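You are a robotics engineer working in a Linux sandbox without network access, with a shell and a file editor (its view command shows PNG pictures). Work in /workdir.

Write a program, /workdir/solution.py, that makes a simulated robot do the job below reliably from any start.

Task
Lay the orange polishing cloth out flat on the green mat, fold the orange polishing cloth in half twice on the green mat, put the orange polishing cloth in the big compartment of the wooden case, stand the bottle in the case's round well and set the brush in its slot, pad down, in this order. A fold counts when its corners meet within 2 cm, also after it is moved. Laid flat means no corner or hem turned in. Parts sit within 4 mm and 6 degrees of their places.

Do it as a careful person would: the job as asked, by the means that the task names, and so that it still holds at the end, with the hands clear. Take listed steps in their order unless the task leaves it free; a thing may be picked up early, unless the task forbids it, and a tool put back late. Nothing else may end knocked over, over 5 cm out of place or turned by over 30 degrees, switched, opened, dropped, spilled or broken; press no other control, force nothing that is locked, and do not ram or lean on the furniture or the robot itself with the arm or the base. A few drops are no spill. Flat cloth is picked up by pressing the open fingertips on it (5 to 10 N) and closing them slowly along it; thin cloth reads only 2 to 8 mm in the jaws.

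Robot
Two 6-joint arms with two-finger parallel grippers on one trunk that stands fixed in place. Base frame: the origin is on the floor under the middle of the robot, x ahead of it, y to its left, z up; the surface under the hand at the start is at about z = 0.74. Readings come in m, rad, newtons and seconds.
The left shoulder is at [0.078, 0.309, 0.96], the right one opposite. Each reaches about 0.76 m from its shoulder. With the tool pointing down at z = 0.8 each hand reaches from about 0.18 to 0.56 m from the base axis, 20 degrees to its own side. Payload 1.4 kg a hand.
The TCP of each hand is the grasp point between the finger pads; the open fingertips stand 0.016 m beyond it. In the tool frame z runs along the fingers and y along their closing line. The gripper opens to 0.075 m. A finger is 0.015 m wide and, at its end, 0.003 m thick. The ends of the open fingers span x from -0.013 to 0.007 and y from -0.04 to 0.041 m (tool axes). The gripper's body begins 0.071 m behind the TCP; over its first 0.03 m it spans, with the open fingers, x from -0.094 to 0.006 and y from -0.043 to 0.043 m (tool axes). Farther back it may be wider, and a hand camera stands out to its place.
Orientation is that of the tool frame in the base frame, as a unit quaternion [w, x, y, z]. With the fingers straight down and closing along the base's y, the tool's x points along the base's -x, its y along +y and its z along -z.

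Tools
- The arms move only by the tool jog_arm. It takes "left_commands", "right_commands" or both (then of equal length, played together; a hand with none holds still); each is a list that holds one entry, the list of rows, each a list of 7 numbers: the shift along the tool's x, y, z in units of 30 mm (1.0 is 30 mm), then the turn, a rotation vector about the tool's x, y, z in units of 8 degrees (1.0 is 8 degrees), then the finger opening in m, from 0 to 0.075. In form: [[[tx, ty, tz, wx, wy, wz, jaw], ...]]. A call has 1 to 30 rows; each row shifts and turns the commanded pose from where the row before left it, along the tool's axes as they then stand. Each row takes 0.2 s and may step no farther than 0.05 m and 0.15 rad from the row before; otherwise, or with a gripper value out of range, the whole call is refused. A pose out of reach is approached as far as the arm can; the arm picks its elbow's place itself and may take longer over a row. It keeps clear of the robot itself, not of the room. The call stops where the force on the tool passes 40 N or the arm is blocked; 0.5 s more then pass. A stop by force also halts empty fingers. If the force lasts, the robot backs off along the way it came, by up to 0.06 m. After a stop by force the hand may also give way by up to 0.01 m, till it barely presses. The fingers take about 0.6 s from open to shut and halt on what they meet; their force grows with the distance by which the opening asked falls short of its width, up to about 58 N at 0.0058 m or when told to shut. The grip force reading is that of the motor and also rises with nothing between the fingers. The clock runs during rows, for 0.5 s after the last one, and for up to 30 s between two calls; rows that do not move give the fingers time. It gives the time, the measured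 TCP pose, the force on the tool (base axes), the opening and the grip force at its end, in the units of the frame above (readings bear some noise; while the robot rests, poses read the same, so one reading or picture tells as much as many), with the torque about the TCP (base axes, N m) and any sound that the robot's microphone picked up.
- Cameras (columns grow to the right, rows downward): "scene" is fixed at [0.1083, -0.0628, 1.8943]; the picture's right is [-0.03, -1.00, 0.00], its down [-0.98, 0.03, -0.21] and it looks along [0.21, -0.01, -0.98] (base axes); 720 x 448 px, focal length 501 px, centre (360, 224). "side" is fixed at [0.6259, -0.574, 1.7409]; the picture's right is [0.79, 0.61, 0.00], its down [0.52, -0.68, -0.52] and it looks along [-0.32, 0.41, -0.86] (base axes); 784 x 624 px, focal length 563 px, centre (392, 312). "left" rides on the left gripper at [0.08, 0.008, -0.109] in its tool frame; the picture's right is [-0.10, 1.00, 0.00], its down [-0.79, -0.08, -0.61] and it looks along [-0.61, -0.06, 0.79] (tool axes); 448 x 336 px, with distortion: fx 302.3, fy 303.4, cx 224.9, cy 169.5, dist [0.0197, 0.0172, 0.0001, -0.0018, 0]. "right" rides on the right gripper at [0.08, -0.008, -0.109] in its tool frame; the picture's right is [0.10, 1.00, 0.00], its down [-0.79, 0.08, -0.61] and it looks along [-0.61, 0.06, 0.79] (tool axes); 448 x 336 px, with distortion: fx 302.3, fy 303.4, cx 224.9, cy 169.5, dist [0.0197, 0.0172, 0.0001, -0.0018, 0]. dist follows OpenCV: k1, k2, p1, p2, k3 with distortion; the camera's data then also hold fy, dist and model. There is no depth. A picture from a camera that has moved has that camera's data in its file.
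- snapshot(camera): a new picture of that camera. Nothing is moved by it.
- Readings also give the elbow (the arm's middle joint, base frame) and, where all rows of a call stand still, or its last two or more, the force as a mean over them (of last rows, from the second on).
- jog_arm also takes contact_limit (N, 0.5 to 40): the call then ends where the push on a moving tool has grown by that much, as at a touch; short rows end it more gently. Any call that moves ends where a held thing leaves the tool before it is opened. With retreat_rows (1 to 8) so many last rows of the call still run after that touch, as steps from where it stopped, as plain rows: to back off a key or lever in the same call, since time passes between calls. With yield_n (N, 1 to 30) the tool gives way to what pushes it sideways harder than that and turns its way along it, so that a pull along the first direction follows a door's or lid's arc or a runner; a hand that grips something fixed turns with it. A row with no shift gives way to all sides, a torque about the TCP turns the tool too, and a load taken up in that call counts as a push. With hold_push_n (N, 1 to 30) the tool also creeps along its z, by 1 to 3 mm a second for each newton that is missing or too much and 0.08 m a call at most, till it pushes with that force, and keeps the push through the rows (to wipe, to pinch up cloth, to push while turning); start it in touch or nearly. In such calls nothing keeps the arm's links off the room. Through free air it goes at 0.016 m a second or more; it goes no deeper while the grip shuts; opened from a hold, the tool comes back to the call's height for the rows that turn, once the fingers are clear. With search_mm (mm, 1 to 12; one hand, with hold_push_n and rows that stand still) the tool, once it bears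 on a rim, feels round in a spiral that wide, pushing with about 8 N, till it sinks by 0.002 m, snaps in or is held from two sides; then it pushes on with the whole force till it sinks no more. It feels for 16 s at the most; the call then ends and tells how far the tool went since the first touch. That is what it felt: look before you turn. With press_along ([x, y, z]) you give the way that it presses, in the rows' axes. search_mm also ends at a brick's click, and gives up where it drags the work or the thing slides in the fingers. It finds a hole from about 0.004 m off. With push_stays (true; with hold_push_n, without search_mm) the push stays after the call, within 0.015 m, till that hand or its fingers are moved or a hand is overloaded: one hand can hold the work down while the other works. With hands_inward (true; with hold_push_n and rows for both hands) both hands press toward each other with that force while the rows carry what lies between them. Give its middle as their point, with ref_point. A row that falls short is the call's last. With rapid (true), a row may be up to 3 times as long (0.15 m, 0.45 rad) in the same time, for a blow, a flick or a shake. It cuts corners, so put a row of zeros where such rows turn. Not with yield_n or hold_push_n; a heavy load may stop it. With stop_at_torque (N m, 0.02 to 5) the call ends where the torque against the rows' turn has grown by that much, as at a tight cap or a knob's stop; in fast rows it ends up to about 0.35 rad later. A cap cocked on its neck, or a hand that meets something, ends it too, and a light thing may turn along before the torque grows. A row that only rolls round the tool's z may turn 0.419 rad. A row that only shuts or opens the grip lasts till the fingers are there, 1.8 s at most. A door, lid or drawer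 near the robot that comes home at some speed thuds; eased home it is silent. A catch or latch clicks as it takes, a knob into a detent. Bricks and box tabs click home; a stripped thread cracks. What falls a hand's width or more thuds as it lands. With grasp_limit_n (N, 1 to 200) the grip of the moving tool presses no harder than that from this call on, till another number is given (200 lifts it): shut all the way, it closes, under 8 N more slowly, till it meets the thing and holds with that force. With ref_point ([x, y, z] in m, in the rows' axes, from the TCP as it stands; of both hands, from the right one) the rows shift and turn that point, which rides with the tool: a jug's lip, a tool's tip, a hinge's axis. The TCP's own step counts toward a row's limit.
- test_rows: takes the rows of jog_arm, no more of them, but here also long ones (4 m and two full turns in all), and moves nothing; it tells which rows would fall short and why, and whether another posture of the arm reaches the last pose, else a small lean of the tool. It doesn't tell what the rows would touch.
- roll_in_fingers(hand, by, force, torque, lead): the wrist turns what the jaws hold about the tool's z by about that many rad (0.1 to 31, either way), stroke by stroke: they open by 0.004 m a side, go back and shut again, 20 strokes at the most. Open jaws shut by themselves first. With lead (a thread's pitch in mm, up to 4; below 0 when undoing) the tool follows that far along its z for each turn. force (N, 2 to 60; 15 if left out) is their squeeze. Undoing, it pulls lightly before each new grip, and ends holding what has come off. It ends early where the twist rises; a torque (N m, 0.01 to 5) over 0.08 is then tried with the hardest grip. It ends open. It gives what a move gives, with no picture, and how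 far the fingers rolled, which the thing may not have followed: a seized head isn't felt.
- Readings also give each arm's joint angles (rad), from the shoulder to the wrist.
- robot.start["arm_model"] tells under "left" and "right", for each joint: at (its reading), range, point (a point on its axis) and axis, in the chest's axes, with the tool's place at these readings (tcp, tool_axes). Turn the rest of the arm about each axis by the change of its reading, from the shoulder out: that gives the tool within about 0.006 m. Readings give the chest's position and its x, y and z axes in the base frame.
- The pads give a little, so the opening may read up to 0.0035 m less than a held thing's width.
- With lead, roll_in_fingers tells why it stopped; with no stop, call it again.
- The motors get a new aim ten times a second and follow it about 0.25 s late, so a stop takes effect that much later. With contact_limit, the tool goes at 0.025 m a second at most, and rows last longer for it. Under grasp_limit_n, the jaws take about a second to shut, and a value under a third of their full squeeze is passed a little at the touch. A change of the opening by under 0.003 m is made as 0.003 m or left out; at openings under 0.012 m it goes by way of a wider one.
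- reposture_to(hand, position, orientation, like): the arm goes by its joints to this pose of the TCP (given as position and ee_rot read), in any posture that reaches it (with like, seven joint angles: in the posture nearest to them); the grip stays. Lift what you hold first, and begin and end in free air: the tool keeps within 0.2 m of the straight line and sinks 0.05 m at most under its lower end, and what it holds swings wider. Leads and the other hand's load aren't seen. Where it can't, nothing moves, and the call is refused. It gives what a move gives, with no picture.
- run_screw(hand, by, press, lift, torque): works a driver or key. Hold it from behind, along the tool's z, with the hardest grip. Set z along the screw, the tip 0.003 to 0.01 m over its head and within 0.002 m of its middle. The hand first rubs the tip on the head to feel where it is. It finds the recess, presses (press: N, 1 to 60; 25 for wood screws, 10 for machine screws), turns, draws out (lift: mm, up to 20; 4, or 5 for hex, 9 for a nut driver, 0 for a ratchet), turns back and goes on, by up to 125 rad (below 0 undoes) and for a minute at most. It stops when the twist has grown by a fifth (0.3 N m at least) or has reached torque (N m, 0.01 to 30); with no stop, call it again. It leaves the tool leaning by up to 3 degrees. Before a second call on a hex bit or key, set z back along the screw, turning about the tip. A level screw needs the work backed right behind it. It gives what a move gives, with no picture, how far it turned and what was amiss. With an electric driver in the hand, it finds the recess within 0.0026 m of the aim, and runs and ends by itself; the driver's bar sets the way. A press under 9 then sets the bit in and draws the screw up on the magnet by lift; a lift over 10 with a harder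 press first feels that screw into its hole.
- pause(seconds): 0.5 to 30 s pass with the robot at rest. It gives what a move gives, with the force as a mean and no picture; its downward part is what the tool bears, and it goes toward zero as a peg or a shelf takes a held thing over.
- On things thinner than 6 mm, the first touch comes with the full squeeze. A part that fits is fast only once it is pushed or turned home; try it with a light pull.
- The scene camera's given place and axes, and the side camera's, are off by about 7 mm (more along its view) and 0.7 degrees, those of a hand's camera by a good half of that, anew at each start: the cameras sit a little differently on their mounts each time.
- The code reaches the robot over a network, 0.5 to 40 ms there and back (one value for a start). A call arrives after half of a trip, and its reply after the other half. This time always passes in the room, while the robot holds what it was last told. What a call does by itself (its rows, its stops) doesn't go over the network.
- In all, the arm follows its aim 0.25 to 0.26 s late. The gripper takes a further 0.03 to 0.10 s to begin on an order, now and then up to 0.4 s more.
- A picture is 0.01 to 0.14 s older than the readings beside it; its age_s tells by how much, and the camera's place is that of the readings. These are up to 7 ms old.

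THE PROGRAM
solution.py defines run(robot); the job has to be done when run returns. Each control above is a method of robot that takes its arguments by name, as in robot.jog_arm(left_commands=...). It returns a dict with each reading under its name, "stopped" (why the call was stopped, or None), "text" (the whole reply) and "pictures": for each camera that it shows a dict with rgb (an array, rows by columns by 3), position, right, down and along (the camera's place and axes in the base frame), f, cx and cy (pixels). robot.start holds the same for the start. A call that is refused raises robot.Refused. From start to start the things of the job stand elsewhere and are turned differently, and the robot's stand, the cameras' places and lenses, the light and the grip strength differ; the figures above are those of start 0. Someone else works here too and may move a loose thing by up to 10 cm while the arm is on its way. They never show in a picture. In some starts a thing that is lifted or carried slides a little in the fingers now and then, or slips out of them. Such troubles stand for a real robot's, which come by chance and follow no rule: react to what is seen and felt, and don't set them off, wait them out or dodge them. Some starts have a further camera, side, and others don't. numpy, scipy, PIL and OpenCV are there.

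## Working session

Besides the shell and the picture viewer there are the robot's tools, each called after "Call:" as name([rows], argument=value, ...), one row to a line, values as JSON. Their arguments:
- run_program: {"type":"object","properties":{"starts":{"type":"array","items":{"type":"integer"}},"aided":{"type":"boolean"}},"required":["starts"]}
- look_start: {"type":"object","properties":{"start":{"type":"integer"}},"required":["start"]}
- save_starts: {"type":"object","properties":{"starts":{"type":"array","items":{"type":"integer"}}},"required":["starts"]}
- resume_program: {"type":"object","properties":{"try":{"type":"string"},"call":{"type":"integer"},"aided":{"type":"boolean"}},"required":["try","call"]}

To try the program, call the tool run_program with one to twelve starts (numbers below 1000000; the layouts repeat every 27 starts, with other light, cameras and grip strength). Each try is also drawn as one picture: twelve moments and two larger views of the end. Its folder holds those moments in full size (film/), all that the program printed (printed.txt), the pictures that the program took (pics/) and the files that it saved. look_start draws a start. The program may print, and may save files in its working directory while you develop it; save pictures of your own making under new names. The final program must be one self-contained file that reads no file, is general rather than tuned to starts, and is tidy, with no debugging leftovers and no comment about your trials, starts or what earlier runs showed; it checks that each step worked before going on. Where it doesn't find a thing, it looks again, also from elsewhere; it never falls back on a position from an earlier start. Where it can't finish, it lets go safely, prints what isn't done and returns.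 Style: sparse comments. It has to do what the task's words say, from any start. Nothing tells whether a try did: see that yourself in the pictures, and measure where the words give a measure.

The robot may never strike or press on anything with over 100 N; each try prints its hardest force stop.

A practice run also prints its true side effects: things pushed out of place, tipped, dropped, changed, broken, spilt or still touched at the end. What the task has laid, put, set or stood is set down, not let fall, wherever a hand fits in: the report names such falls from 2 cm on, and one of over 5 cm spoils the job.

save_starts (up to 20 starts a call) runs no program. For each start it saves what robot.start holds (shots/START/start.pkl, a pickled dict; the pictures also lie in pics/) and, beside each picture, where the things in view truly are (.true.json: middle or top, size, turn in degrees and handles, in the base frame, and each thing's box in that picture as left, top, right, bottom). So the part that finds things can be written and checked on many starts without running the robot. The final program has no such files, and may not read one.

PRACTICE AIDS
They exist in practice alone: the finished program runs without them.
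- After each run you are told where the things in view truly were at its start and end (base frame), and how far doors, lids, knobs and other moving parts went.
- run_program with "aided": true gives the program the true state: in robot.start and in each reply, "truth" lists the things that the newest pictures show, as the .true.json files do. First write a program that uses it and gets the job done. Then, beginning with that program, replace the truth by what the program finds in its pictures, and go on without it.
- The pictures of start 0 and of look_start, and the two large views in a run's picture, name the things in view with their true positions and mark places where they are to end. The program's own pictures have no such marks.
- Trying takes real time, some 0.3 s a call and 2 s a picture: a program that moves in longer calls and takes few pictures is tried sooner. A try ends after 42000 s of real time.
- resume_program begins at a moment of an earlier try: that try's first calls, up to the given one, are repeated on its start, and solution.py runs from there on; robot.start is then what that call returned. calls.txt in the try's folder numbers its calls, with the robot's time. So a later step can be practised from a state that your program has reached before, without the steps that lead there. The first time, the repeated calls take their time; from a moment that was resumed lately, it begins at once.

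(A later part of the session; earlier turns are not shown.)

```bash
cd /workdir && cat src/b_hands.py && cat src/dev.py
```

```text
# ---------------------------------------------------------------- fingertips on the table

POINT = np.array([0.005, 0, TIP])
HULL = np.array([[0.115, 0.03, -0.085], [0.115, -0.03, -0.085], [-0.094, 0.043, -0.071],
                 [-0.094, -0.043, -0.071], [0.006, 0.043, -0.071], [0.006, -0.043, -0.071]])
BALLS = np.array([[-0.01, 0, -0.035, 0.028], [-0.045, 0, -0.1, 0.055], [-0.045, 0, -0.165, 0.067],
                  [-0.05, 0, -0.23, 0.065], [0.085, 0, -0.11, 0.035]])
ROLL = 1.8
GAP = 0.046
LIGHT = 0.3


def tipped(xy, height, R):
    """The pose that puts the fingertips at this place."""
    return at(xy, height) - R @ POINT, R


def tip(arm):
    p, R = arm.pose
    return p + R @ POINT - at([0, 0])


def facing(R):
    """The yaw of an orientation, whatever its lean."""
    axis = np.cross(R[:, 2], -UP)
    upright = rot(unit(axis) * np.arctan2(norm(axis), -R[2, 2])) @ R
    return heading(-upright[:, 0])


def clearance(rig, pose):
    """How far the gripper's body and camera keep off the table, the things on it and the trunk."""
    p, R = pose
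    hull = p + HULL @ R.T - at([0, 0])
    gaps = hull[:, 2]
    for centre, half, top in rig.obstacles:
        gaps = np.minimum(gaps, np.maximum((np.abs(hull[:, :2] - centre) - half).max(1) - 0.012, hull[:, 2] - top))
    wrist, lens = p + R @ WRIST, p + R @ BALLS[4, :3]
    return np.array([gaps.min() - 0.008, max(wrist[0] - 0.22, wrist[2] - 1.03),
                     max(lens[0] - 0.2, lens[2] - 0.93, abs(lens[1]) - 0.38)])


def clear(rig, pose):
    return clearance(rig, pose).min() > 0


def apart(poses):
    """The gap between the two hands."""
    sets = []
    for arm, (p, R) in poses.items():
        pivots = arm.chain(arm.joints((p, R))[0])[1]
        sets.append((np.vstack([p + BALLS[:, :3] @ R.T, pivots[3], (pivots[2] + pivots[3]) / 2]),
                     np.r_[BALLS[:, 3], 0.053, 0.045]))
    (a, ra), (b, rb) = sets
    return (np.linalg.norm(a[:, None] - b, axis=2) - ra[:, None] - rb).min()


def rollable(arm, xy, yaw):
    return arm.bearing(xy) + np.clip(wrap(yaw - arm.bearing(xy)), -ROLL, ROLL)


def reach(rig, arm, xy, height, yaw, least=0.0, skew=0.0):
    """Fingertips at this place, leaning by `least` or as much more as is needed; `skew` keeps the wrist to its side."""
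    out = arm.bearing(xy) - arm.sign * skew
    axis = np.array([np.sin(out), -np.cos(out), 0])
    upright, best = tool(rollable(arm, xy, yaw)), None
    for tilt in np.r_[np.arange(least, 1.45, 0.04), np.arange(least - 0.04, -0.6, -0.04)]:
        pose = tipped(xy, height, rot(tilt * axis) @ upright)
        margin = arm.margin(pose) if clear(rig, pose) else -9
        if margin > 0.12:
            return pose
        if best is None or margin > best[0]:
            best = margin, pose
    return best[1]


def nearest(rig, arm, xy, height, R, beside=None):
    """Fingertips at this place, the tool turned from R no more than joints, trunk and the other hand's pose demand."""
    ideal = tipped(xy, height, R)
    shift, turned = arm.nominal(ideal)[0] - ideal[0], arm.nominal(ideal)[1]

    def misses(change):
        pose = tipped(xy, height, rot(change) @ R)
        room = apart({arm: pose, rig.other(arm): beside}) - 0.03 if beside else 0
        slack = arm.joints((pose[0] + shift, rot(change) @ turned))[1] - 0.12
        return np.r_[change * [1, 1, 1.5], 15 * np.minimum(np.r_[slack, 6 * clearance(rig, pose), 6 * room], 0)]

    return tipped(xy, height, rot(least_squares(misses, np.zeros(3), xtol=1e-3).x) @ R)


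def carry(rig, paths, speed=0.2, least=0.3, skew=0.0, **options):
    """Takes fingertips through waypoints (x, y, height, yaw); `least` and `skew` hold for both hands, or come in pairs."""
    least, skew = (dict(zip(rig.arms, np.broadcast_to(value, 2))) for value in (least, skew))
    last = {arm: np.r_[arm.aim[0] + arm.aim[1] @ POINT - at([0, 0]), facing(arm.aim[1])] for arm in paths}
    tilt = {arm: np.arccos(min(1, -arm.aim[1][2, 2])) for arm in paths}
    goals = {arm: [] for arm in paths}
    for i in range(max(len(path) for path in paths.values())):
        ends = {arm: np.array(path[min(i, len(path) - 1)], float) for arm, path in paths.items()}
        for arm in paths:
            for w in (last[arm], ends[arm]):
                w[3] = rollable(arm, w, w[3])
        count = max(max(norm(ends[a][:3] - last[a][:3]) / (0.2 * speed), abs(ends[a][3] - last[a][3]) / 0.11)
                    for a in paths)
        count = max(1, int(np.ceil(count)))
        for arm, k in product(paths, range(count)):
            w = last[arm] + (ends[arm] - last[arm]) * (k + 1) / count
            tilt[arm] += np.clip(least[arm] - tilt[arm], -0.07, 0.07)
            goals[arm].append(reach(rig, arm, w[:2], w[2], w[3], tilt[arm], skew[arm]))
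        last = ends
    return rig.move(goals, speed=0.21, **options)


def pinch_tool(rig, arm, xy, ridge, slack=0.7, least=0.0, beside=None, flips=(0, np.pi)):
    """An orientation that sets both fingertips down, about `ridge` running between them, or None."""
    out, other = arm.bearing(xy), rig.other(arm)
    options = product(flips, np.linspace(-slack, slack, 2 * int(slack / 0.1) + 1), np.arange(least, 0.66, 0.05))
    options = sorted(options, key=lambda o: 2 * abs(o[1]) + 1.2 * o[2] + 0.3 * abs(wrap(ridge + o[0] + o[1] - out)))
    for (margin, room), (flip, turn, tilt) in product(((0.1, 0.04), (0.1, 0.015), (0.04, 0.015)), options):
        yaw = ridge + flip + turn
        if abs(wrap(yaw - out)) < ROLL + 0.15 * (len(flips) == 1):
            R = tool(yaw, tilt * np.sign(np.cos(yaw - out)))
            low = tipped(xy, 0, R)
            if (arm.margin(low) > margin and arm.margin(tipped(xy, 0.03, R)) > margin - 0.02 and clear(rig, low)
                    and apart({arm: low, other: beside or other.aim}) > room):
                return R
    return None


def hover(rig, places, gap, height=0.07):
    """Holds each hand over its place so that its camera has the place in sight."""
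    poses = {}
    for arm, (xy, R) in places.items():
        sight = R @ unit([-0.36, 0, 1])
        p = at(xy) - R @ arm.lens
        poses[arm] = p + sight * (TABLE + height - (p + R @ POINT)[2]) / sight[2], R
        if arm.margin(poses[arm]) < 0.02 or not clear(rig, poses[arm]):
            poses[arm] = reach(rig, arm, xy, height, facing(R), np.arccos(min(1, -R[2, 2])))
    return rig.swing(poses, jaw=gap)


def pinch(rig, places, gap=GAP, push=6.0, floor=0.0, ease=0.0):
    """Each arm presses its open fingertips on the cloth at its (xy, orientation) and shuts them.
    At the opening `ease` they stop pressing: the ridge then stands, and stays in their middle."""
    def bear(steps):
        rig.send({arm: [(arm.pressing(tipped(xy, floor, R), force), jaw) for force, jaw in steps]
                  for arm, (xy, R) in places.items()})

    down = {arm: [tipped(xy, floor + h, R) for h in (0.03, 0.008)] for arm, (xy, R) in places.items()}
    if not rig.move(down, speed=0.12, jaw=gap):
        return None
    bear([(force, gap) for force in np.linspace(0, push, 4)])
    if ease:
        bear([(push, jaw) for jaw in np.linspace(gap, ease, int((gap - ease) / 0.005) + 1)[1:]] + [(LIGHT, ease)] * 3)
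        bear([(LIGHT, jaw) for jaw in np.linspace(ease, 0, 5)[1:]])
    else:
        rig.grip(list(places), 0, 4)
    rig.move({arm: tipped(xy, floor + 0.015, R) for arm, (xy, R) in places.items()}, speed=0.1)
    return all([clasps(arm) for arm in places])


def clasps(arm):
    """Whether there is cloth in the shut jaws; if so, each move from now on watches that it stays."""
    arm.holding = 0.0007 if arm.width > 0.0007 else 0.0
    return bool(arm.holding)


def unclasp(rig, arms, gap):
    for arm in arms:
        arm.holding = 0.0
    rig.grip(arms, gap, 2)


def back_off(rig, arms):
    """Draws each hand back along its fingers and up."""
    poses = {arm: arm.aim for arm in arms if tip(arm)[2] < 0.13}
    if poses:
        rig.swing({arm: (p - 0.04 * R[:, 2] + UP * max(0.01, 0.06 - tip(arm)[2]), R) for arm, (p, R) in poses.items()})


def let_go(rig, arms, gap=0.025):
    unclasp(rig, arms, gap)
    back_off(rig, arms)


def iron(rig, places, gap=GAP + 0.004, shift=(0, 0), push=2.5):
    """Undoes a pinch: the fingertips bear lightly on the cloth and spread it as they open."""
    rig.move({arm: tipped(xy, 0.006, R) for arm, (xy, R) in places.items()}, speed=0.1)
    for arm in places:
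        arm.holding = 0.0
    rig.send({arm: [(arm.pressing(tipped(xy + t * np.array(shift), 0, R), push), t * gap)
                    for t in (0, 0, 0.25, 0.5, 0.75, 1, 1)] for arm, (xy, R) in places.items()})
    rig.move({arm: [tipped(xy + shift, h, R) for h in (0.01, 0.04)] for arm, (xy, R) in places.items()}, speed=0.12)


def stroke(rig, strokes):
    """Each arm sets its shut fingertips on the cloth and drags it along its (from, to)."""
    def along(arm, share, height):
        start, end = strokes[arm]
        return nearest(rig, arm, start + (end - start) * share, height, tools[arm])

    tools = {}
    for arm, (start, end) in strokes.items():
        far = max(start, end, key=lambda xy: norm(xy - arm.base))
        yaw = arm.bearing(far) - 1.5 * arm.sign * (norm(far - arm.base) > 0.57)
        tools[arm] = reach(rig, arm, far, 0.01, yaw, 0.3)[1]
    must(rig.swing({arm: reach(rig, arm, strokes[arm][0], 0.06, facing(R), np.arccos(-R[2, 2]))
                    for arm, R in tools.items()}, jaw=0))
    must(rig.move({arm: [along(arm, 0, height) for height in (0.03, 0.006)] for arm in tools}, speed=0.12))
    count = 1 + int(max(norm(end - start) for start, end in strokes.values()) / 0.01)
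    shares = np.r_[0, 0, np.arange(1, count + 1) / count, 1]
    must(rig.send({arm: [(arm.pressing(along(arm, t, 0), 3.0), 0) for t in shares] for arm in tools}))
    rig.move({arm: [along(arm, 1, height) for height in (0.01, 0.03)] for arm in tools}, speed=0.12)
    rig.park()


# ---- DEV
import pickle, base64, time as _time
np.set_printoptions(precision=3, suppress=True, linewidth=170)
import builtins
def print(*a, **k):
    with open('log.txt', 'a') as f: builtins.print(*a, file=f, **k)
LIMIT = 600
class Spy:
    def __init__(s, robot):
        s.r = robot; s.start = robot.start; s.Refused = robot.Refused; s.truth = {}; s.n = 0; s.t = 0
        s.note(robot.start)
    def note(s, r):
        for x in r.get('truth', []): s.truth[x['name']] = x
        s.t = r.get('time', s.t)
    def __getattr__(s, k):
        def f(**kw):
            if s.t > LIMIT: raise Failed('dev limit')
            r = getattr(s.r, k)(**kw); s.n += 1; s.note(r)
            if k == 'jog_arm':
                for l in r['text'].split('\n'):
                    if 'out of reach' in l: print('   !', s.n, l[:170])
                if r['stopped'] and 'contact_limit' not in kw: print('   ! stopped', s.n, r['stopped'][11:90], [f.name for f in __import__('traceback').extract_stack()][-5:-2], r['left_wrist_force'], r['right_wrist_force'], r['left_position'], r['right_position'])
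            return r
        return f
def tru(rig, P):
    P = np.array(P, float); m = np.array(rig.robot.truth['green mat']['top'])
    P[..., :2] = (P[..., :2] - m[:2]) @ rig.mat.R[:2, :2].T + rig.mat.centre
    return P
def own(rig): return tru(rig, rig.robot.truth['orange polishing cloth']['own_corners'])
def mm(v): return np.round(np.asarray(v) * 1000).astype(int).tolist()
_states = {}
def checkpoint(rig, **extra):
    _states[rig.robot.n] = dict(mat=(rig.mat.centre, rig.mat.yaw), fixed=rig.fixed, wood=rig.wood, obstacles=rig.obstacles, case=rig.case and (rig.case.p, rig.case.R), extra=extra, truth=dict(rig.robot.truth),
        arms=[(a.error, a.command, a.jaw, a.holding, a.body) for a in rig.arms])
    pickle.dump(_states, open('state.pkl', 'wb'))
def say(rig, what, look=False, **extra):
    if look: keep(rig, what, rig.overview()[::-1])
    checkpoint(rig, **extra)
    t = rig.robot.truth.get('orange polishing cloth')
    if t is None or what in ('over', 'stowed', 'cal'): print('[%d %.0fs] %s' % (rig.robot.n, rig.robot.t, what)); return
    print('[%d %.0fs] %s open %.2f top %d' % (rig.robot.n, rig.robot.t, what, t['lies_open'], 1000 * (t['top_z'] - TABLE)),
          str(mm(own(rig) - at(rig.mat.centre))).replace(' ', ''), 'w', mm([a.width * 10 for a in rig.arms]))
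    if t['top_z'] < 0.7: raise Failed('fell')
def begin(robot):
    rig = Rig(Spy(robot))
    if RESUME:
        now = np.r_[rig.left.reading[0], rig.right.reading[0]]
        def off(z):
            a, b = z[1]['truth'].get('orange polishing cloth'), rig.robot.truth.get('orange polishing cloth')
            return norm(np.r_[z[1]['arms'][0][1][0], z[1]['arms'][1][1][0]] - now) + (norm(np.array(a['own_corners']) - b['own_corners']) if b else 0)
        n, s = min(pickle.loads(base64.b64decode(RESUME)), key=off)
        if 'orange polishing cloth' not in rig.robot.truth:
            rig.robot.snapshot(camera='scene'); n, s = min(pickle.loads(base64.b64decode(RESUME)), key=off); n += 1
        rig.mat = Mat(*s['mat']); rig.fixed = s['fixed']; rig.robot.n = n
        rig.robot.truth = {**s['truth'], **rig.robot.truth}
        for a, z in zip(rig.arms, s['arms']): a.error, a.command, a.jaw, a.holding, a.body = z
        for a in rig.arms: a.error = np.r_[a.error, 0, 0, 0][:20]; a.holding *= not (a.holding < 0.001 and a.width > 0.015)
        rig.wood, rig.obstacles = s['wood'], s['obstacles']
        rig.extra = s['extra']; rig.edge = -0.185
        if s.get('case'): rig.case = Case(*s['case'])
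        if not any(a.holding for a in rig.arms) and all(tip(a)[2] > 0.15 for a in rig.arms):
            for a in rig.arms: a.astray = True; a.command = a.nominal(rig.home(a))
            rig.park()
    else:
        rig.calibrate(); say(rig, 'cal')
    return rig
real_run = run
def spreadof(rig):
    c = own(rig); return '%d/%d' % (mm(np.linalg.norm(c[:, None, :2] - c[:, :2], axis=2).max()), mm(np.linalg.norm(c[:, None] - c, axis=2).max()))
def run(robot):
    try: main(robot)
    except Exception:
        import traceback; print('EXC', traceback.format_exc().strip().split('\n')[-1], [(f.name, f.lineno) for f in traceback.extract_tb(__import__('sys').exc_info()[2])][1:-2])
_data = []; _moved = []
def keep(rig, label, views, **extra):
    t = rig.robot.truth.get('orange polishing cloth')
    _data.append(dict(label=label, n=rig.robot.n, views=[dict(v.__dict__) for v in views], mat=(rig.mat.centre, rig.mat.yaw), own=own(rig) if t else None,
                      truth=dict(rig.robot.truth), tips=[tip(a) if a.holding else None for a in rig.arms], **extra))
    pickle.dump(_data[-1], open('d%03d.pkl' % len(_data), 'wb'))
def tell(rig, what, thing, view=None):
    name = {'Bottle': 'cleaner bottle', 'Brush': 'record brush', 'Case': 'wooden case'}[type(thing).__name__]
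    t = rig.robot.truth.get(name)
    if view is not None: keep(rig, what, [view], thing=(type(thing).__name__, thing.p, thing.R))
    if t is None: print('  [%d] %s %s' % (rig.robot.n, what, name), mm(thing.p), 's%.2f' % thing.score); return
    c = thing.p + thing.R[:, 2] * {'Bottle': 0.049, 'Brush': 0.015, 'Case': 0.018}[type(thing).__name__]
    T = tru(rig, t['centre'])
    cs = rig.robot.truth.get('wooden case')
    print('  [%d] %-9s %-6s err %s s%.2f tilt %.1f/%s yaw %.1f/%s' % (rig.robot.n, what, name.split()[-1], np.round((c - T) * 1000, 1), thing.score, np.degrees(np.arccos(min(1, thing.R[2, 2]))), t['tilt'],
          np.degrees(heading(thing.R[:, 0]) - rig.mat.yaw), t['yaw'] + 90), 'in case', mm(np.array(t['centre']) - [*cs['centre'][:2], TABLE]) if cs else '')
def shot(rig, arm, label): keep(rig, label, [rig.look(arm)])
def all3(rig, label, third='side'):
    for cam in (rig.left, rig.right, third if third in rig.fixed else 'scene'): shot(rig, cam, label)
def closeups(rig, what):
    rig.park(); views = rig.overview()[::-1]
    c = at(tru(rig, rig.robot.truth['orange polishing cloth']['centre']))
    keep(rig, what, views + [inspect(rig, rig.left, c, 0.17)])
    rig.park(); say(rig, what)

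def rel(rig, name, yaw, cam=None):
    shot(rig, cam or rig.right, 'f'); checkpoint(rig); c = own(rig); Rz = rot([0, 0, yaw])
    c = c[getattr(rig, 'order', [0, 1, 2, 3])]
    print('  [%d] %-6s' % (rig.robot.n, name), spreadof(rig), str(mm(((c[1:] - c[0]) @ Rz))).replace(' ', ''), 'b', mm([*rig.mat.local(c[0]), c[0, 2] - TABLE]))
def ordered(rig):
    c = rig.mat.local(own(rig)); c -= c.mean(0)
    rig.order = [int(np.argmax(c @ k)) for k in ((1, 1), (-1, 1), (-1, -1), (1, -1))]
```

```bash
cd /workdir && cat src/a_core.py
```

```text
"""Spread, fold and pack the polishing cloth, then stow the bottle and the brush."""
import re
from contextlib import suppress
from itertools import chain, product

import cv2
import numpy as np
from scipy import ndimage as ndi
from scipy.optimize import least_squares
from scipy.spatial import ConvexHull
from scipy.spatial.transform import Rotation

TABLE = 0.74
MAT_HALF = np.array([0.15, 0.18])
OPEN = 0.075
TIP = 0.016
UP = np.array([0.0, 0.0, 1.0])
DOWN = np.diag([-1.0, 1.0, -1.0])


class Failed(Exception):
    pass


class Setback(Failed):
    """A step went wrong in a way that another try may mend."""


def must(done, what="a move was cut short"):
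    if not done:
        raise Setback(what)


# ---------------------------------------------------------------- geometry

def rot(v):
    return cv2.Rodrigues(np.array(v, float))[0]


def rotvec(R):
    return Rotation.from_matrix(R).as_rotvec()


def norm(v):
    return float(np.linalg.norm(v))


def unit(v):
    v = np.asarray(v, float)
    return v / (np.linalg.norm(v, axis=-1, keepdims=True) + 1e-12)


def heading(v):
    return float(np.arctan2(v[1], v[0]))


def way(angle):
    return np.array([np.cos(angle), np.sin(angle)])


def wrap(angle, period=2 * np.pi):
    return (angle + period / 2) % period - period / 2


def at(xy, height=0.0):
    return np.array([xy[0], xy[1], TABLE + height])


def tool(yaw, tilt=0.0, lean=0.0):
    """Fingers down, closing across `yaw`; tilt swings them towards `yaw`, lean to its left."""
    return rot([0, 0, yaw]) @ rot([lean, 0, 0]) @ rot([0, -tilt, 0]) @ DOWN


def blend(a, b, t):
    return a[0] + (b[0] - a[0]) * t, a[1] @ rot(rotvec(a[1].T @ b[1]) * t)


class View:
    """A picture with the pose of its camera."""

    def __init__(self, pic):
        self.rgb = np.asarray(pic["rgb"])
        self.pos = np.array(pic["position"], float)
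        axes = np.array([pic["right"], pic["down"], pic["along"]], float).T
        self.R = Rotation.from_matrix(axes).as_matrix()
        self.K = np.array([[pic["f"], 0, pic["cx"] - 0.5],
                           [0, pic.get("fy", pic["f"]), pic["cy"] - 0.5], [0, 0, 1]], float)
        self.dist = np.array(pic.get("dist", np.zeros(5)), float)
        self.hidden = np.zeros(self.rgb.shape[:2], np.uint8)

    def hide(self, points):
        hull = cv2.convexHull(np.round(self.project(points)).astype(np.int32))
        cv2.fillConvexPoly(self.hidden, hull, 1)
        cv2.polylines(self.hidden, [hull], True, 1, 4)

    def tones(self, pixels):
        tones = chroma(self.rgb, 0.6 * pixels) * np.float32([2, 1.5, 1])
        return np.where(self.hidden[..., None], np.nan, tones)

    def rays(self, uv):
        uv = np.asarray(uv, float).reshape(-1, 1, 2)
        flat = cv2.undistortPoints(uv, self.K, self.dist).reshape(-1, 2)
        return unit(np.c_[flat, np.ones(len(flat))])

    def hit(self, uv, height=0.0):
        d = self.rays(uv) @ self.R.T
        return self.pos + d * ((TABLE + height - self.pos[2]) / np.minimum(d[:, 2], -1e-3))[:, None]

    def project(self, points):
        c = (np.asarray(points, float) - self.pos) @ self.R
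        z = np.maximum(c[..., 2], 1e-3)
        x, y = np.clip(c[..., 0] / z, -3, 3), np.clip(c[..., 1] / z, -3, 3)
        k1, k2, p1, p2, k3 = self.dist
        r2 = np.minimum(x * x + y * y, 1.5)
        gain = 1 + r2 * (k1 + r2 * (k2 + r2 * k3))
        u = x * gain + 2 * p1 * x * y + p2 * (r2 + 2 * x * x)
        v = y * gain + p1 * (r2 + 2 * y * y) + 2 * p2 * x * y
        uv = np.stack([u * self.K[0, 0] + self.K[0, 2], v * self.K[1, 1] + self.K[1, 2]], -1)
        uv[c[..., 2] < 1e-3] = -1e4
        return uv

    def sample(self, image, points, fill=0.0):
        """Values of `image` where these 3-D points (a 2-D array of them) appear."""
        uv = self.project(points).astype(np.float32)
        return cv2.remap(image.astype(np.float32), uv[..., 0], uv[..., 1], cv2.INTER_LINEAR,
                         borderValue=(fill,) * 4)


class Grid:
    """A square raster on the table: rows run along x, columns along y."""

    def __init__(self, centre, half, step):
        self.step = step
        self.origin = np.array(centre[:2], float) - half
        n = int(round(2 * half / step)) + 1
        self.xy = self.origin + np.stack(np.mgrid[:n, :n], -1) * step

    def points(self, height=0.0):
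        return np.dstack([self.xy, np.full(self.xy.shape[:2], TABLE + height)])

    def cell(self, xy):
        return (np.asarray(xy, float)[..., :2] - self.origin) / self.step

    def value(self, image, xy):
        c = self.cell(xy)
        flat = ndi.map_coordinates(image.astype(np.float32), c.reshape(-1, 2).T, order=1)
        return flat.reshape(c.shape[:-1])


# ---------------------------------------------------------------- arms

REST = np.array([0, 0, np.pi / 2, np.pi / 2, np.pi / 2, 0])
LOW = np.array([-2.58, -1.53, 0.50, -1.535, 0.035, -2.059])
HIGH = np.array([2.58, 2.05, 3.05, 1.535, 3.106, 2.059])
WRIST = np.array([-0.044, 0, -0.1663])
FINGERTIPS = np.array([[0.0056, -0.0396, TIP], [0.0056, 0.0396, TIP]])
FINGER = [np.array([(x, y, z) for z, low, high, thick in part for x in (low, high) for y in (0, thick)]) for part in (
    ((TIP, -0.013, 0.007, 0.004), (-0.005, -0.02, 0.008, 0.008)),
    ((-0.005, -0.02, 0.008, 0.008), (-0.07, -0.04, 0.02, 0.03)))]
SAG = np.radians([0, 0.033, 0.06, 0.22, 0.2, 0])
STIFFNESS = np.array([80, 80, 80, 10, 10, 10])
PLAY = np.radians([0, 0, 0, 0.08, 0.14, 0])
# base shift and tilt, six joint zeros, camera shift and turn, the base's own share of shift and yaw
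PRIOR = np.array([0.02, 0.012, 0.003, 0.004, 0.014, 0.012, 0.008, 0.01, 0.05, 0.025, 0.06,
                  0.006, 0.004, 0.007, 0.007, 0.005, 0.005, 0.006, 0.006, 0.012])


class Arm:
    """Kinematics of one arm, as read from the motors and as calibrated against the mat."""

    def __init__(self, side, start):
        self.side = side
        self.sign = s = 1 if side == "left" else -1
        self.base = np.array([0.06, 0.3 * s])
        self.pivots = np.array([[0.06, 0, 0.9191], [0.08, 0, 0.96], [0.08, 0, 1.224], [0.325, 0, 1.284],
                                [0.3645, 0, 1.21], [0.325, 0, 1.1747]]) + [0, 0.3 * s, 0]
        self.axes = np.array([[0, 0, -s], [0, 1, 0], [0, 1, 0], [0, 1, 0], [s, 0, 0], [0, 0, s]], float)
        self.rest_tcp = np.array([0.281, 0.3 * s, 1.0437])
        self.lens = np.array([0.0802, 0.0078, -0.1102] if s > 0 else [0.0792, -0.0067, -0.1089])
        self.lens_axes = rot(np.radians([-28.45, -31.36, 91.71] if s > 0 else [-30.55, -27.72, 81.04]))
        self.error = np.zeros(len(PRIOR))
        self.jaw = OPEN
        self.holding = 0.0
        self.body = 0.0
        self.astray = False
        self.read(start)
        self.command = self.reading

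    def read(self, reply):
        w, x, y, z = reply[self.side + "_ee_rot"]
        self.reading = (np.array(reply[self.side + "_position"], float),
                        Rotation.from_quat([x, y, z, w]).as_matrix())
        self.q = np.array(reply[self.side + "_joint angles"], float)[[0, 1, 3, 4, 5, 6]]
        self.width = reply[self.side + "_grip_width"]
        self.grip = reply[self.side + "_grasp_force"]
        self.force = np.array(reply.get(self.side + "_mean force", reply[self.side + "_wrist_force"]), float)

    def chain(self, q, R=np.eye(3), t=np.zeros(3)):
        pivots, axes = np.zeros((6, 3)), np.zeros((6, 3))
        for i, (o, a) in enumerate(zip(self.pivots, self.axes)):
            pivots[i], axes[i] = R @ o + t, R @ a
            turn = rot(a * (q[i] - REST[i]))
            R, t = R @ turn, t + R @ (o - turn @ o)
        return (R @ self.rest_tcp + t, R @ DOWN), pivots, axes

    def joints(self, pose):
        """Joint angles for a pose, and how far each stays inside its range."""
        p, R = pose
        w = p + R @ WRIST - [*self.base, 0.96]
        yaw = np.arctan2(w[1], w[0])
        M = rot([0, 0, -yaw]) @ R @ DOWN
        pitch, swing = np.arctan2(M[0, 2], M[2, 2]), np.arcsin(np.clip(-M[1, 2], -1, 1))
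        roll = np.arctan2(M[1, 0], M[1, 1])
        r, z = np.hypot(w[0], w[1]) - 0.02 + 0.074 * np.sin(pitch), w[2] + 0.074 * np.cos(pitch)
        upper, fore = 0.264, np.hypot(0.245, 0.06)
        c = (r * r + z * z - upper ** 2 - fore ** 2) / (2 * upper * fore)
        bend = np.arccos(np.clip(c, -1, 1))
        shoulder = np.arctan2(r, z) - np.arctan2(fore * np.sin(bend), upper + fore * np.cos(bend))
        elbow = bend - np.arctan2(0.245, 0.06)
        s = self.sign
        q = np.array([-s * yaw, shoulder, elbow, pitch - shoulder - elbow, s * swing, s * roll]) + REST
        slack = q - LOW
        slack[2] = 1.07 * (0.966 - c)
        return q, np.minimum(slack, HIGH - q)

    def true_chain(self, q):
        (p, R), o, a = self.chain(q)
        wrist = p + R @ WRIST
        masses = np.array([1.2, 1.0, 0.45, 0.4, 0.35, 0.75])
        centres = np.array([(o[1] + o[2]) / 2, (o[2] + o[3]) / 2, o[3], (o[3] + wrist) / 2, wrist,
                            p + R @ [-0.035, 0, -0.09]])
        load = np.zeros(6)
        for i, first in ((1, 0), (2, 1), (3, 3), (4, 4)):
            arm = masses[first:] @ (centres[first:] - o[i])
            load[i] = 9.81 * (a[i, 1] * arm[0] - a[i, 0] * arm[1])
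        e = self.error
        # Of the base's error, less shows as the elbow straightens; the mat's share of it stays.
        own, tilt = np.array([e[6:9] @ [-0.084, 0.18, 0.24] + e[17], e[18], e[2]]), np.array([e[3], e[4], 0])
        lever, slip = np.cross(a[2], o[3] - o[2]), own + np.cross(tilt, o[3] - o[0])
        shown = (1 + (slip @ (o[3] - o[1]) / (0.155 * abs(lever @ (o[3] - o[1])) + 1e-5)) ** 20) ** -0.05
        R = rot(shown * tilt - (1 - shown) * e[19] * UP)
        q = q + e[5:11] + SAG * load + PLAY * np.tanh(load / 0.1)
        return self.chain(q, R, e[:3] - (1 - shown) * own + o[0] - R @ o[0])

    def true(self, pose):
        """Where the tool really is when the motors read `pose`."""
        q = self.joints(pose)[0]
        (p0, R0), (p1, R1) = self.chain(q)[0], self.true_chain(q)[0]
        return p1 + pose[0] - p0, R1 @ rot(rotvec(R0.T @ pose[1]))

    def nominal(self, pose):
        guess = pose
        for _ in range(6):
            p, R = self.true(guess)
            guess = guess[0] + pose[0] - p, rot(rotvec(pose[1] @ R.T @ guess[1]))
            if norm(pose[0] - p) < 0.0005:
                break
        return guess

    def margin(self, pose):
        rough = self.joints(pose)[1].min()
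        return self.joints(self.nominal(pose))[1].min() if -0.2 < rough < 0.35 else rough

    @property
    def pose(self):
        return self.true(self.reading)

    @property
    def aim(self):
        return self.true(self.command)

    def pressing(self, pose, newtons, point=(0, 0, TIP)):
        """The command under which this point of the tool at `pose` bears straight down with this force."""
        q = self.joints(self.nominal(pose))[0]
        (p, R), o, a = self.chain(q)
        return self.chain(q - newtons * np.cross(a, p + R @ point - o)[:, 2] / STIFFNESS)[0]

    def bearing(self, xy):
        return heading(np.asarray(xy)[:2] - self.base)

    def camera(self, pose):
        e = self.error
        return pose[0] + pose[1] @ (self.lens + e[11:14]), pose[1] @ self.lens_axes @ rot(e[14:17])

    def place(self, view):
        """Gives a hand picture the true pose of its camera."""
        if not hasattr(view, "reading"):
            R = view.R @ self.lens_axes.T
            view.reading = (view.pos - R @ self.lens, R)
        view.tool = self.true(view.reading)
        view.pos, view.R = self.camera(view.tool)
        return view

    def slopes(self, view):
        """The twist of the camera for a change of each part of the error."""
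        q, error, twists = self.joints(view.reading)[0], self.error, []
        p0, R0 = self.camera(self.true_chain(q)[0])
        for self.error in error + 1e-4 * np.eye(len(error)):
            p, R = self.camera(self.true_chain(q)[0])
            twists.append([*(p - p0), *(R @ R0.T)[[2, 0, 1], [1, 2, 0]]])
        self.error = error
        return np.array(twists).T / 1e-4

    def calibrate(self, views, mat):
        edges = [(v, v.rays(uv)) for v in views for uv in [mat_edge(v)] if len(uv) > 10]
        tips = find_fingertips(views)
        if len(edges) < 4:
            return False
        loose = np.linalg.inv(np.diag(np.repeat([0.0004, 0.0012], 3) ** 2))
        for k in range(18):
            H, g = np.diag(1 / PRIOR ** 2), -self.error / PRIOR ** 2
            misses = []
            for view, rays in edges:
                self.place(view)
                r, J = mat.misfit(view.pos, view.R, rays)
                misses.append(np.abs(r))
                T = self.slopes(view)
                Jw = J / (1.44 * (1 + (r / max(1.0, 40 * 0.75 ** k)) ** 2))[:, None]
                keep = T.T @ loose @ np.linalg.inv(loose + J.T @ Jw)
                H += keep @ J.T @ Jw @ T
                g -= keep @ Jw.T @ r
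            for tip, ray in zip(FINGERTIPS, tips):
                axes = self.lens_axes @ rot(self.error[14:17])
                c = axes.T @ (tip - self.lens - self.error[11:14])
                P = np.array([[1, 0, -c[0] / c[2]], [0, 1, -c[1] / c[2]]]) / c[2] / 0.0018
                J = np.zeros((2, len(PRIOR)))
                J[:, 11:14], J[:, 14:17] = -P @ axes.T, P @ np.cross(np.eye(3), c)
                r = (c[:2] / c[2] - ray[:2] / ray[2]) / 0.0018
                w = 1 / (1 + (norm(r) / max(4.0, 100 * 0.5 ** k)) ** 2)
                H += w * J.T @ J
                g -= w * J.T @ r
            self.error = self.error + np.linalg.solve(H, g) * min(1, 4 * 0.82 ** k)
        for view in views:
            self.place(view)
        self.fit = np.median(np.concatenate(misses))
        return self.fit < 0.8


def find_fingertips(views):
    light = np.median([v.rgb.astype(np.float32).sum(2) for v in views], 0)
    found = []
    for left in (90, 250):
        patch = light[85:190, left:left + 110]
        dark = cv2.resize(patch, None, fx=4, fy=4) < np.percentile(patch, [3, 60]).mean()
        v, u = np.nonzero(largest(dark))
        top = v < v.min() + 6
        found.append([(u[top].mean() + 0.5) / 4 - 0.5 + left, v.min() / 4 + 84.5])
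    return views[0].rays(found)


def largest(mask):
    labels, count = ndi.label(mask)
    return labels == np.argmax(np.bincount(labels[mask])) if count else mask


# ---------------------------------------------------------------- the mat

def greenness(rgb, blur=0.8):
    im = cv2.GaussianBlur(rgb.astype(np.float32), (0, 0), blur)
    light = im.sum(2) + 10
    green = (im[..., 1] - im[..., 0]) / light
    return green, light, (green > 0.03) & (im[..., 1] > im[..., 2]) & (light > 120)


def chroma(rgb, blur=0.7):
    """Redness, yellowness and brightness, all as logarithms."""
    log = np.log(cv2.GaussianBlur(rgb.astype(np.float32), (0, 0), blur) + 4)
    return np.dstack([log[..., 0] - log[..., 1], log[..., 1] - log[..., 2], log[..., 0]])


def mat_edge(view):
    """Sub-pixel points where the mat meets the bare table."""
    green, light, mask = greenness(view.rgb)
    mask = cv2.morphologyEx(mask.astype(np.uint8), cv2.MORPH_OPEN, np.ones((3, 3), np.uint8))
    steps = np.arange(-5, 5.01, 0.5)
    found = [np.zeros((0, 2))]
    for c in cv2.findContours(mask, cv2.RETR_EXTERNAL, cv2.CHAIN_APPROX_NONE)[0]:
        if cv2.contourArea(c) < 300:
            continue
        c = c[:, 0].astype(float)
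        t = unit(np.roll(c, -4, 0) - np.roll(c, 4, 0))
        out = np.c_[-t[:, 1], t[:, 0]]
        P = c[:, None] + out[:, None] * steps[:, None]
        G, L = (ndi.map_coordinates(a, [P[..., 1], P[..., 0]], order=1) for a in (green, light))
        good = (G[:, 0] > 0.05) & (G[:, -1] < -0.04) & (G[:, -1] > -0.19) & (L.min(1) > 0.65 * L[:, 0])
        D = G * L
        f = (D - D[:, -1:]) / (D[:, :1] - D[:, -1:] + 1e-6)
        i, n = np.maximum(np.argmax(f < 0.5, 1), 1), np.arange(len(c))
        k = steps[i - 1] + 0.5 * (f[n, i - 1] - 0.5) / (f[n, i - 1] - f[n, i] + 1e-6)
        found.append((c + out * k[:, None])[good][::3])
    return np.vstack(found)


class Mat:
    """The mat is the common reference of all cameras and both arms."""

    def __init__(self, centre, yaw):
        self.centre, self.yaw = np.array(centre, float), yaw
        self.R = rot([0, 0, yaw])

    def point(self, x, y):
        return self.centre + self.R[:2, :2] @ [x, y]

    def local(self, xy):
        return (np.asarray(xy)[..., :2] - self.centre) @ self.R[:2, :2]

    def misfit(self, pos, R, rays):
        """Miss of each ray from the nearest edge, in pixels, and its slope by a twist of the camera."""
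        d = rays @ R.T
        P = pos + d * ((TABLE - pos[2]) / np.minimum(d[:, 2], -1e-3))[:, None]
        local = self.local(P)
        over = np.abs(local) - MAT_HALF
        axis, n = np.argmax(over, 1), np.arange(len(P))
        out, along = self.R.T[axis] * np.sign(local[n, axis])[:, None], self.R.T[1 - axis]
        m = np.cross(P - out * over[n, axis][:, None] - pos, along)
        far = np.linalg.norm(m, axis=1, keepdims=True)
        scale = 302 * np.sign((m * out).sum(1))[:, None]
        return (m * d * scale / far).sum(1), np.c_[np.cross(d, along), np.cross(d, m)] * scale / far

    def table_colour(self, views):
        grid = Grid(self.centre, 0.3, 0.004)
        over = (np.abs(self.local(grid.xy)) - MAT_HALF).max(-1)
        ring = (over > 0.015) & (over < 0.08) & (self.local(grid.xy)[..., 0] > -0.1)
        seen = np.vstack([v.sample(chroma(v.rgb), grid.points(), np.nan)[ring] for v in views])
        seen = seen[np.isfinite(seen[:, 0])]
        return np.median(seen[(seen[:, 0] > 0.08) & (seen[:, 0] < 0.42) & (seen[:, 2] > 4.3)], 0)

    def table_edge(self, views):
        """The x of the table's near edge: where the colour of the bare strip before the mat ends."""
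        xs = -MAT_HALF[0] - np.arange(0.012, 0.12, 0.001)
        points = np.array([[at(self.point(x, y)) for y in np.arange(-0.25, 0.2, 0.005)] for x in xs])
        found = []
        for view in views:
            tones = view.sample(chroma(view.rgb), points)
            bare = np.abs(tones[0] - self.table_colour([view])).sum(-1) < 0.5
            found += list(xs[np.argmax(np.abs(tones - tones[0]).sum(-1) > 0.45, 0)][bare])
        return float(np.median(found))

    def align(self, view):
        """Corrects the pose of a fixed camera."""
        rays = view.rays(mat_edge(view))
        if len(rays) < 30:
            return
        pos, R, x = view.pos, view.R, np.zeros(6)
        sigma = np.repeat([0.012, 0.012], 3)
        for k in range(10):
            r, J = self.misfit(pos + x[:3], rot(x[3:]) @ R, rays)
            Jw = J / (0.3 * (1 + (r / max(0.4, 10 * 0.5 ** k)) ** 2))[:, None]
            x -= np.linalg.solve(J.T @ Jw + np.diag(1 / sigma ** 2), Jw.T @ r + x / sigma ** 2)
        view.pos, view.R = pos + x[:3], rot(x[3:]) @ R


def find_mat(views):
    fits = []
    for view in views:
        grid = Grid([0.5, 0.0], 0.6, 0.004)
        seen = largest(ndi.binary_opening(view.sample(greenness(view.rgb)[2], grid.points()) > 0.5))
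        if seen.sum() * grid.step ** 2 < 0.5 * 4 * MAT_HALF.prod():
            continue
        centre, size, angle = cv2.minAreaRect(grid.xy[seen].astype(np.float32))
        if np.abs(np.sort(size) - 2 * MAT_HALF).max() < 0.025:
            yaw = np.radians(angle) + (np.pi / 2 if size[0] > size[1] else 0)
            fits.append([*centre, wrap(yaw, np.pi)])
    if fits:
        x, y, yaw = np.mean(fits, 0)
        return Mat([x, y], yaw)
    return None


# ---------------------------------------------------------------- motion

class Rig:
    """Both arms and all cameras, in the frame that the mat defines."""

    def __init__(self, robot):
        self.robot = robot
        self.left, self.right = self.arms = [Arm(side, robot.start) for side in ("left", "right")]
        self.fixed = {name: None for name in ("scene", "side") if name in robot.start["pictures"]}
        self.mat = self.edge = self.case = None
        self.wood = {}
        self.obstacles = []
        self.curl = 0.003

    def other(self, arm):
        return self.left if arm is self.right else self.right

    def read(self, reply):
        for arm in self.arms:
            arm.read(reply)
        for arm in self.arms:
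            if arm.holding and arm.width < arm.holding:
                arm.holding = 0.0
                raise Setback("the %s hand lost its hold" % arm.side)

    def jog(self, steps, **options):
        """Plays the first steps in one call; returns how many are behind it, and why it ended early if it did."""
        rows, done, after = {arm: [] for arm in steps[0]}, 0, []
        while done < len(steps) and len(after) < 30:
            parts = 1
            for arm, ((p, R), _) in steps[done].items():
                p0, R0 = arm.command
                parts = max(parts, np.ceil(max(norm(p - p0) / 0.048, norm(rotvec(R0.T @ R)) / 0.145)))
            for arm, (pose, arm.jaw) in steps[done].items():
                (p0, R0), (p, R) = arm.command, blend(arm.command, pose, 1 / parts)
                row = np.r_[R0.T @ (p - p0) / 0.03, np.degrees(rotvec(R0.T @ R)) / 8]
                rows[arm].append([*np.where(np.abs(row) < 1e-6, 0, row).tolist(), float(arm.jaw)])
                arm.command = p, R
            done += parts == 1
            after.append((done, {arm: arm.command for arm in rows}))
        reply = self.robot.jog_arm(**{arm.side + "_commands": [rows[arm]] for arm in rows}, **options)
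        halt = reply["stopped"] or "".join(re.findall(r".*out of reach.*", reply["text"]))
        if halt:
            row = re.search(r"row (\d+)", halt)
            done, poses = after[min(int(row.group(1)), len(after)) - 1 if row else -1]
            for arm in rows:
                arm.read(reply)
                arm.command = arm.reading if reply["stopped"] or arm.side + " hand" in halt else poses[arm]
                arm.astray = True
        self.read(reply)
        return done, halt

    def send(self, plan, **options):
        """Plays lists of (nominal pose, jaw); returns whether all of it was carried out, or very nearly."""
        steps = [{arm: own[min(i, len(own) - 1)] for arm, own in plan.items()}
                 for i in range(max(len(own) for own in plan.values()))]
        halts = 0
        while steps:
            done, halt = self.jog(steps, **options)
            if halt:
                halts += 1
                short = [float(metres) for metres in re.findall(r"short by ([\d.]+) m", halt)]
                if halts > 6 or "left the tool" not in halt and max(short, default=1) > 0.02:
                    return False
                done = done if short else max(done - 1, 0)
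            steps = steps[done:]
        return True

    def move(self, goals, speed=0.2, jaw=None, rest=0, **options):
        """Takes each arm through its list of true poses, all in step, on straight lines."""
        goals = {arm: [poses] if isinstance(poses, tuple) else poses for arm, poses in goals.items()}
        plan = {arm: [] for arm in goals}
        last = {arm: arm.aim for arm in goals}
        for i in range(max(len(poses) for poses in goals.values())):
            ends = {arm: poses[min(i, len(poses) - 1)] for arm, poses in goals.items()}
            count = max(max(norm(ends[a][0] - last[a][0]) / (0.2 * min(speed, 0.21)),
                            norm(rotvec(last[a][1].T @ ends[a][1])) / min(0.125, speed)) for a in goals)
            count = max(1, int(np.ceil(count)))
            for arm in goals:
                width = arm.jaw if jaw is None else jaw
                plan[arm] += [(arm.nominal(blend(last[arm], ends[arm], (k + 1) / count)), width)
                              for k in range(count)]
            last = ends
        for steps in plan.values():
            steps += steps[-1:] * rest
        return self.send(plan, **options)

    def swing(self, goals, jaw=None, rest=1):
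        """Like move, but through free air by the joints, so that no pose on the way is out of reach."""
        spans = {arm: (arm.joints(arm.command)[0], arm.joints(arm.nominal(pose))[0]) for arm, pose in goals.items()}
        count = 1
        for arm, (q0, q1) in spans.items():
            poses = [arm.chain(q0 + (q1 - q0) * t)[0] for t in np.linspace(0, 1, 9)]
            for (p0, R0), (p1, R1) in zip(poses, poses[1:]):
                count = max(count, int(np.ceil(8 * max(norm(p1 - p0) / 0.045, norm(rotvec(R0.T @ R1)) / 0.14))))
        plan = {}
        for arm, (q0, q1) in spans.items():
            q1 = np.clip(q1, LOW + 0.02, HIGH - 0.02)
            plan[arm] = [(arm.chain(q0 + (q1 - q0) * min(k + 1, count) / count)[0], arm.jaw if jaw is None else jaw)
                         for k in range(count + rest)]
        return self.send(plan)

    def grip(self, arms, jaw, rows=1, **options):
        return self.send({arm: [(arm.command, arm.jaw + (jaw - arm.jaw) * (k + 1) / rows) for k in range(rows)]
                          for arm in arms}, **options)

    def look(self, camera):
        name = camera.side if isinstance(camera, Arm) else camera
        view = View(self.robot.snapshot(camera=name)["pictures"][name])
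        view.wood = self.wood.get(name)
        if isinstance(camera, Arm):
            camera.place(view)
            view.hidden[262:, 70:] = 1
            for side, part in product((1, -1), FINGER):
                view.hide(view.tool[0] + ((part + [0, camera.width / 2, 0]) * [1, side, 1]) @ view.tool[1].T)
        elif self.fixed[name] is not None:
            view.pos, view.R = self.fixed[name]
        return view

    def overview(self):
        return [self.look(name) for name in self.fixed]

    def home(self, arm, aside=0.52):
        return np.r_[arm.base + 0.242 * way(aside * arm.sign), 0.98], tool((aside - 0.07) * arm.sign, 0.1)

    def park(self, *arms):
        """A halted call leaves the commanded pose in doubt; at home it is set anew."""
        arms = arms or self.arms
        if self.swing({arm: self.home(arm) for arm in arms}):
            for arm in (arm for arm in arms if arm.astray):
                x, y, z, w = Rotation.from_matrix(arm.command[1]).as_quat()
                with suppress(self.robot.Refused):
                    self.read(self.robot.reposture_to(hand=arm.side, position=arm.command[0].tolist(),
                                                      orientation=[w, x, y, z], like=np.insert(arm.q, 2, 0).tolist()))
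                    arm.astray = False

    def survey_poses(self, arm, count):
        """Well spread poses from which the hand camera sees the edges of the mat."""
        options = []
        for yaw, tilt, lean, far in product(np.linspace(-1.2, 1.2, 9), np.linspace(-0.4, 0.5, 6),
                                            (-0.35, 0, 0.35), (0.33, 0.40, 0.47)):
            R = tool(arm.bearing(self.mat.centre) + yaw, tilt, lean)
            sight = R @ unit([-0.4, 0, 0.9])
            p = at(self.mat.centre) - far * sight - R @ arm.lens
            q, slack = arm.joints((p, R))
            if slack.min() > 0.1 and sight[2] < -0.6 and p[2] > 0.9 and p[0] > 0.24 and p[1] * arm.sign > -0.14:
                options.append((q * [2, 1.5, 1.5, 1, 1.5, 0.7], (p, R)))
        chosen = [min(options, key=lambda o: o[0][5])]
        while len(chosen) < count:
            chosen.append(max(options, key=lambda o: min(norm(o[0] - c[0]) for c in chosen)))
        poses = [pose for _, pose in sorted(chosen, key=lambda o: o[0][5])]
        yaw = -arm.sign * arm.bearing(self.mat.centre)
        first, last = (arm.chain([yaw + 0.35 * s, 0.93, 0.63, 1.44, np.pi / 2 + 0.3 * s, 1.25 * s])[0] for s in (-1, 1))
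        return [first, *poses, last]

    def calibrate(self):
        self.park()
        for aside in (0.75, 1.0, None):
            views = self.overview()
            self.mat = find_mat(views)
            if self.mat:
                break
            must(aside, "the mat is not to be seen")
            self.swing({arm: self.home(arm, aside) for arm in self.arms})
        for name, view in zip(self.fixed, views):
            self.mat.align(view)
            self.fixed[name] = view.pos, view.R
            self.wood[name] = self.mat.table_colour([view])
        self.edge = self.mat.table_edge(views)
        for arm in self.arms:
            views = []
            for count in (8, 13):
                for pose in self.survey_poses(arm, count):
                    self.swing({arm: pose})
                    views.append(self.look(arm))
                if arm.calibrate(views, self.mat):
                    break
            else:
                raise Failed("the %s hand's camera does not agree with the mat" % arm.side)
            self.wood[arm.side] = self.mat.table_colour(views)
            self.park(arm)
```

```bash
cd /workdir && grep -l "D2" src/exp*.py; grep -n -i -E "ruck|hump|arch|walk" src/*.py | head; for f in 60 61 62 63 64 65 66; do echo "--- $f"; head -c 900 src/exp$f.py; done
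```

```text
src/a_core.py:513:            row = re.search(r"row (\d+)", halt)
src/d_spread.py:16:def search(rig):
src/d_spread.py:311:            trails, shape = 0, search(rig)
src/exp51.py:14:        m = re.search(r"row (\d+): ([^;]*)", t)
src/exp70.py:31:def arch(rig, shape, wide, narrow, push):
src/exp70.py:58:    arch(rig, shape, 0.07, 0.038, 7)
src/f_things.py:58:        i = np.searchsorted(run, marks) - 1
src/f_things.py:66:        """Searches round the present pose, drawing ever closer round the best of many trials."""
src/old_fold.py:59:    """Draws both layers of a hem up into an arch under which a finger fits."""
--- 60
def main(robot):
    global LIMIT
    LIMIT = 3000
    rig = begin(robot)
    shape = survey(rig)
    if shape.fits(FLAT, 0.02):
        shape = advance(rig, fold_once, shape, FLAT)
    if shape.fits(STRIP, 0.02):
        shape = advance(rig, fold_twice, shape, STRIP)
--- 61
def main(robot):
    global LIMIT
    LIMIT = 3000
    rig = begin(robot)
    shape = survey(rig)
    left, right = rig.arms
    centre, yaw, _ = shape.misfit(STRIP)
    across, R = way(yaw + np.pi / 2), tool(yaw + np.pi / 2, 0.3)
    hem = rim(shape, centre, -across) + 0.014 * across
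    c0 = own(rig); order = np.lexsort((c0[:, 2], c0[:, 0] > hem[0]))
    def look(s): shot(rig, right, 'f'); shot(rig, left, 'f'); checkpoint(rig); print('  [%d] %-8s' % (rig.robot.n, s), str(mm((own(rig) - c0)[order, :2])).replace(' ', ''), 'w', mm([left.width * 10, right.width * 10]), mm(tip(right) - [*hem, 0]))
    rig.swing({right: tipped(hem, 0.04, R), left: nearest(rig, left, centre + 0.13 * across, 0.08, tool(yaw - np.pi / 2, 0.5))}, jaw=GL)
    must(rig.move({right: [tipped(hem, height, R) for height in (0.03, 0.012)]}, speed=0.12))
    def bear(steps): rig.send({right: [(right.pressing(tipped(hem, --- 62
def main(robot):
    global LIMIT
    LIMIT = 3000
    rig = begin(robot)
    shape = survey(rig); L, Rt = rig.arms
    c = rig.mat.point(0.122, lane(rig) + 0.122); inward = way(-3 * np.pi / 4)
    up = own(rig)[np.argmin(np.linalg.norm(own(rig)[:, :2] - c, axis=1)), 2] > TABLE + 0.01
    def see(s): shot(rig, Rt, 'f'); say(rig, s)
    keep(rig, 'f', [inspect(rig, L, at(c), 0.13)])
    peer(rig, Rt, c); see('before')
    if up:
        R = reach(rig, L, c, 0.0, L.bearing(c), 0.3)[1]
        for push, wait in ((3, 3), (8, 20)):
            rig.swing({L: tipped(c + 0.035 * inward, 0.03, R)}, jaw=0)
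            rig.move({L: [tipped(c + 0.03 * inward, 0.008, R), tipped(c + 0.008 * inward, 0.005, R)]}, speed=0.05)
            rig.send({L: [(L.pressing(tipped(c + 0.008 * inward, 0, R), push), 0)] * 3})
            rig.robot.pause(seconds=wait); see('pressed')
            rig.move({L: tipped(c --- 63
def main(robot):
    global LIMIT
    LIMIT = 900
    rig = begin(robot)
    shape = survey(rig)
    corners, _ = shape.box()
    take(rig, {arm: (corners[-1, arm.sign], way(- arm.sign * np.pi / 4), -arm.sign * np.pi / 4) for arm in rig.arms}, slack=0.6)
    lay_away(rig, np.pi / 4); release(rig, rig.arms)
    shape = survey(rig); say(rig, 'flipped')
    relay(rig, shape)
    shape = stretch(rig, draw_up(rig, survey(rig)))
    locate_case(rig); rig.park()
    shape = advance(rig, fold_once, shape, FLAT)
    if shape.fits(STRIP, 0.02):
        shape = advance(rig, fold_twice, shape, STRIP)
    if shape.fits(SQUARE, 0.02):
        advance(rig, pack, shape, SQUARE)
        say(rig, 'PACKED %s %s' % (is_packed(rig), spreadof(rig)))
--- 64
def main(robot):
    global LIMIT, STAGES
    LIMIT = 3000; STAGES = (0.02, 0.05, 0.1, 0.15)
    rig = begin(robot)
    fold_once(rig, survey(rig)); say(rig, 'end')
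--- 65
def main(robot):
    global LIMIT
    LIMIT = 3000
    def probe(rig, places, gap, ease):
        def bear(*steps):
            rig.send({arm: [(arm.pressing(tipped(xy, 0, rot(roll * np.r_[way(facing(R)), 0]) @ R), f), gap) for f, roll in steps] for arm, (xy, R) in places.items()})
            print('  f %2d roll %5.2f' % steps[-1], *['| %s y.z %6.3f tip %s' % (a.side[0], a.pose[1][2, 1], np.round(1000 * (tip(a) - [*places[a][0], 0]), 1)) for a in places])
        rig.move({arm: [tipped(xy, h, R) for h in (0.03, 0.008)] for arm, (xy, R) in places.items()}, speed=0.12, jaw=gap)
        print('  air          ', *['| %s y.z %6.3f tip %s' % (a.side[0], a.pose[1][2, 1], np.round(1000 * (tip(a) - [*places[a][0], 0]), 1)) for a in places])
        bear((0, 0), (2, 0), (5, 0), (7, 0))
        for roll in (0.03, 0.06, 0.09, 0.12, 0.06, 0.03, 0, -0.03, -0.06, -0.09, -0.12, -0.06, -0.03, 0): bear((--- 66
def main(robot):
    global LIMIT
    LIMIT = 3000
    rig = begin(robot)
    def show(s): print('%-10s' % s, *['| %s %s' % (np.round(1000 * (a.reading[0] - a.command[0]), 1), np.round(rotvec(a.reading[1] @ a.command[1].T), 3)) for a in rig.arms])
    def tour():
        rig.swing({a: tipped([0.45, 0.15 * a.sign], 0.08, tool(0, 0.2)) for a in rig.arms}); show('out')
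        rig.park(); show('park')
    tour()
    rig.robot.pause(seconds=1); 
    for a in rig.arms:
        x, y, z, w = Rotation.from_matrix(a.command[1]).as_quat()
        r = rig.robot.reposture_to(hand=a.side, position=a.command[0].tolist(), orientation=[w, x, y, z], like=np.insert(a.q, 2, 0).tolist())
        for b in rig.arms: b.read(r)
        show('repost')
    print(r['text'][:300])
    tour(); tour()
    a = rig.left
    r = rig.robot.jog_arm(left_commands=[[[-1.5, 0, 0, 0, 0, 0, 0.02]] * 14 + [[1.5, 0, 0, 0, 0, 0, 
```

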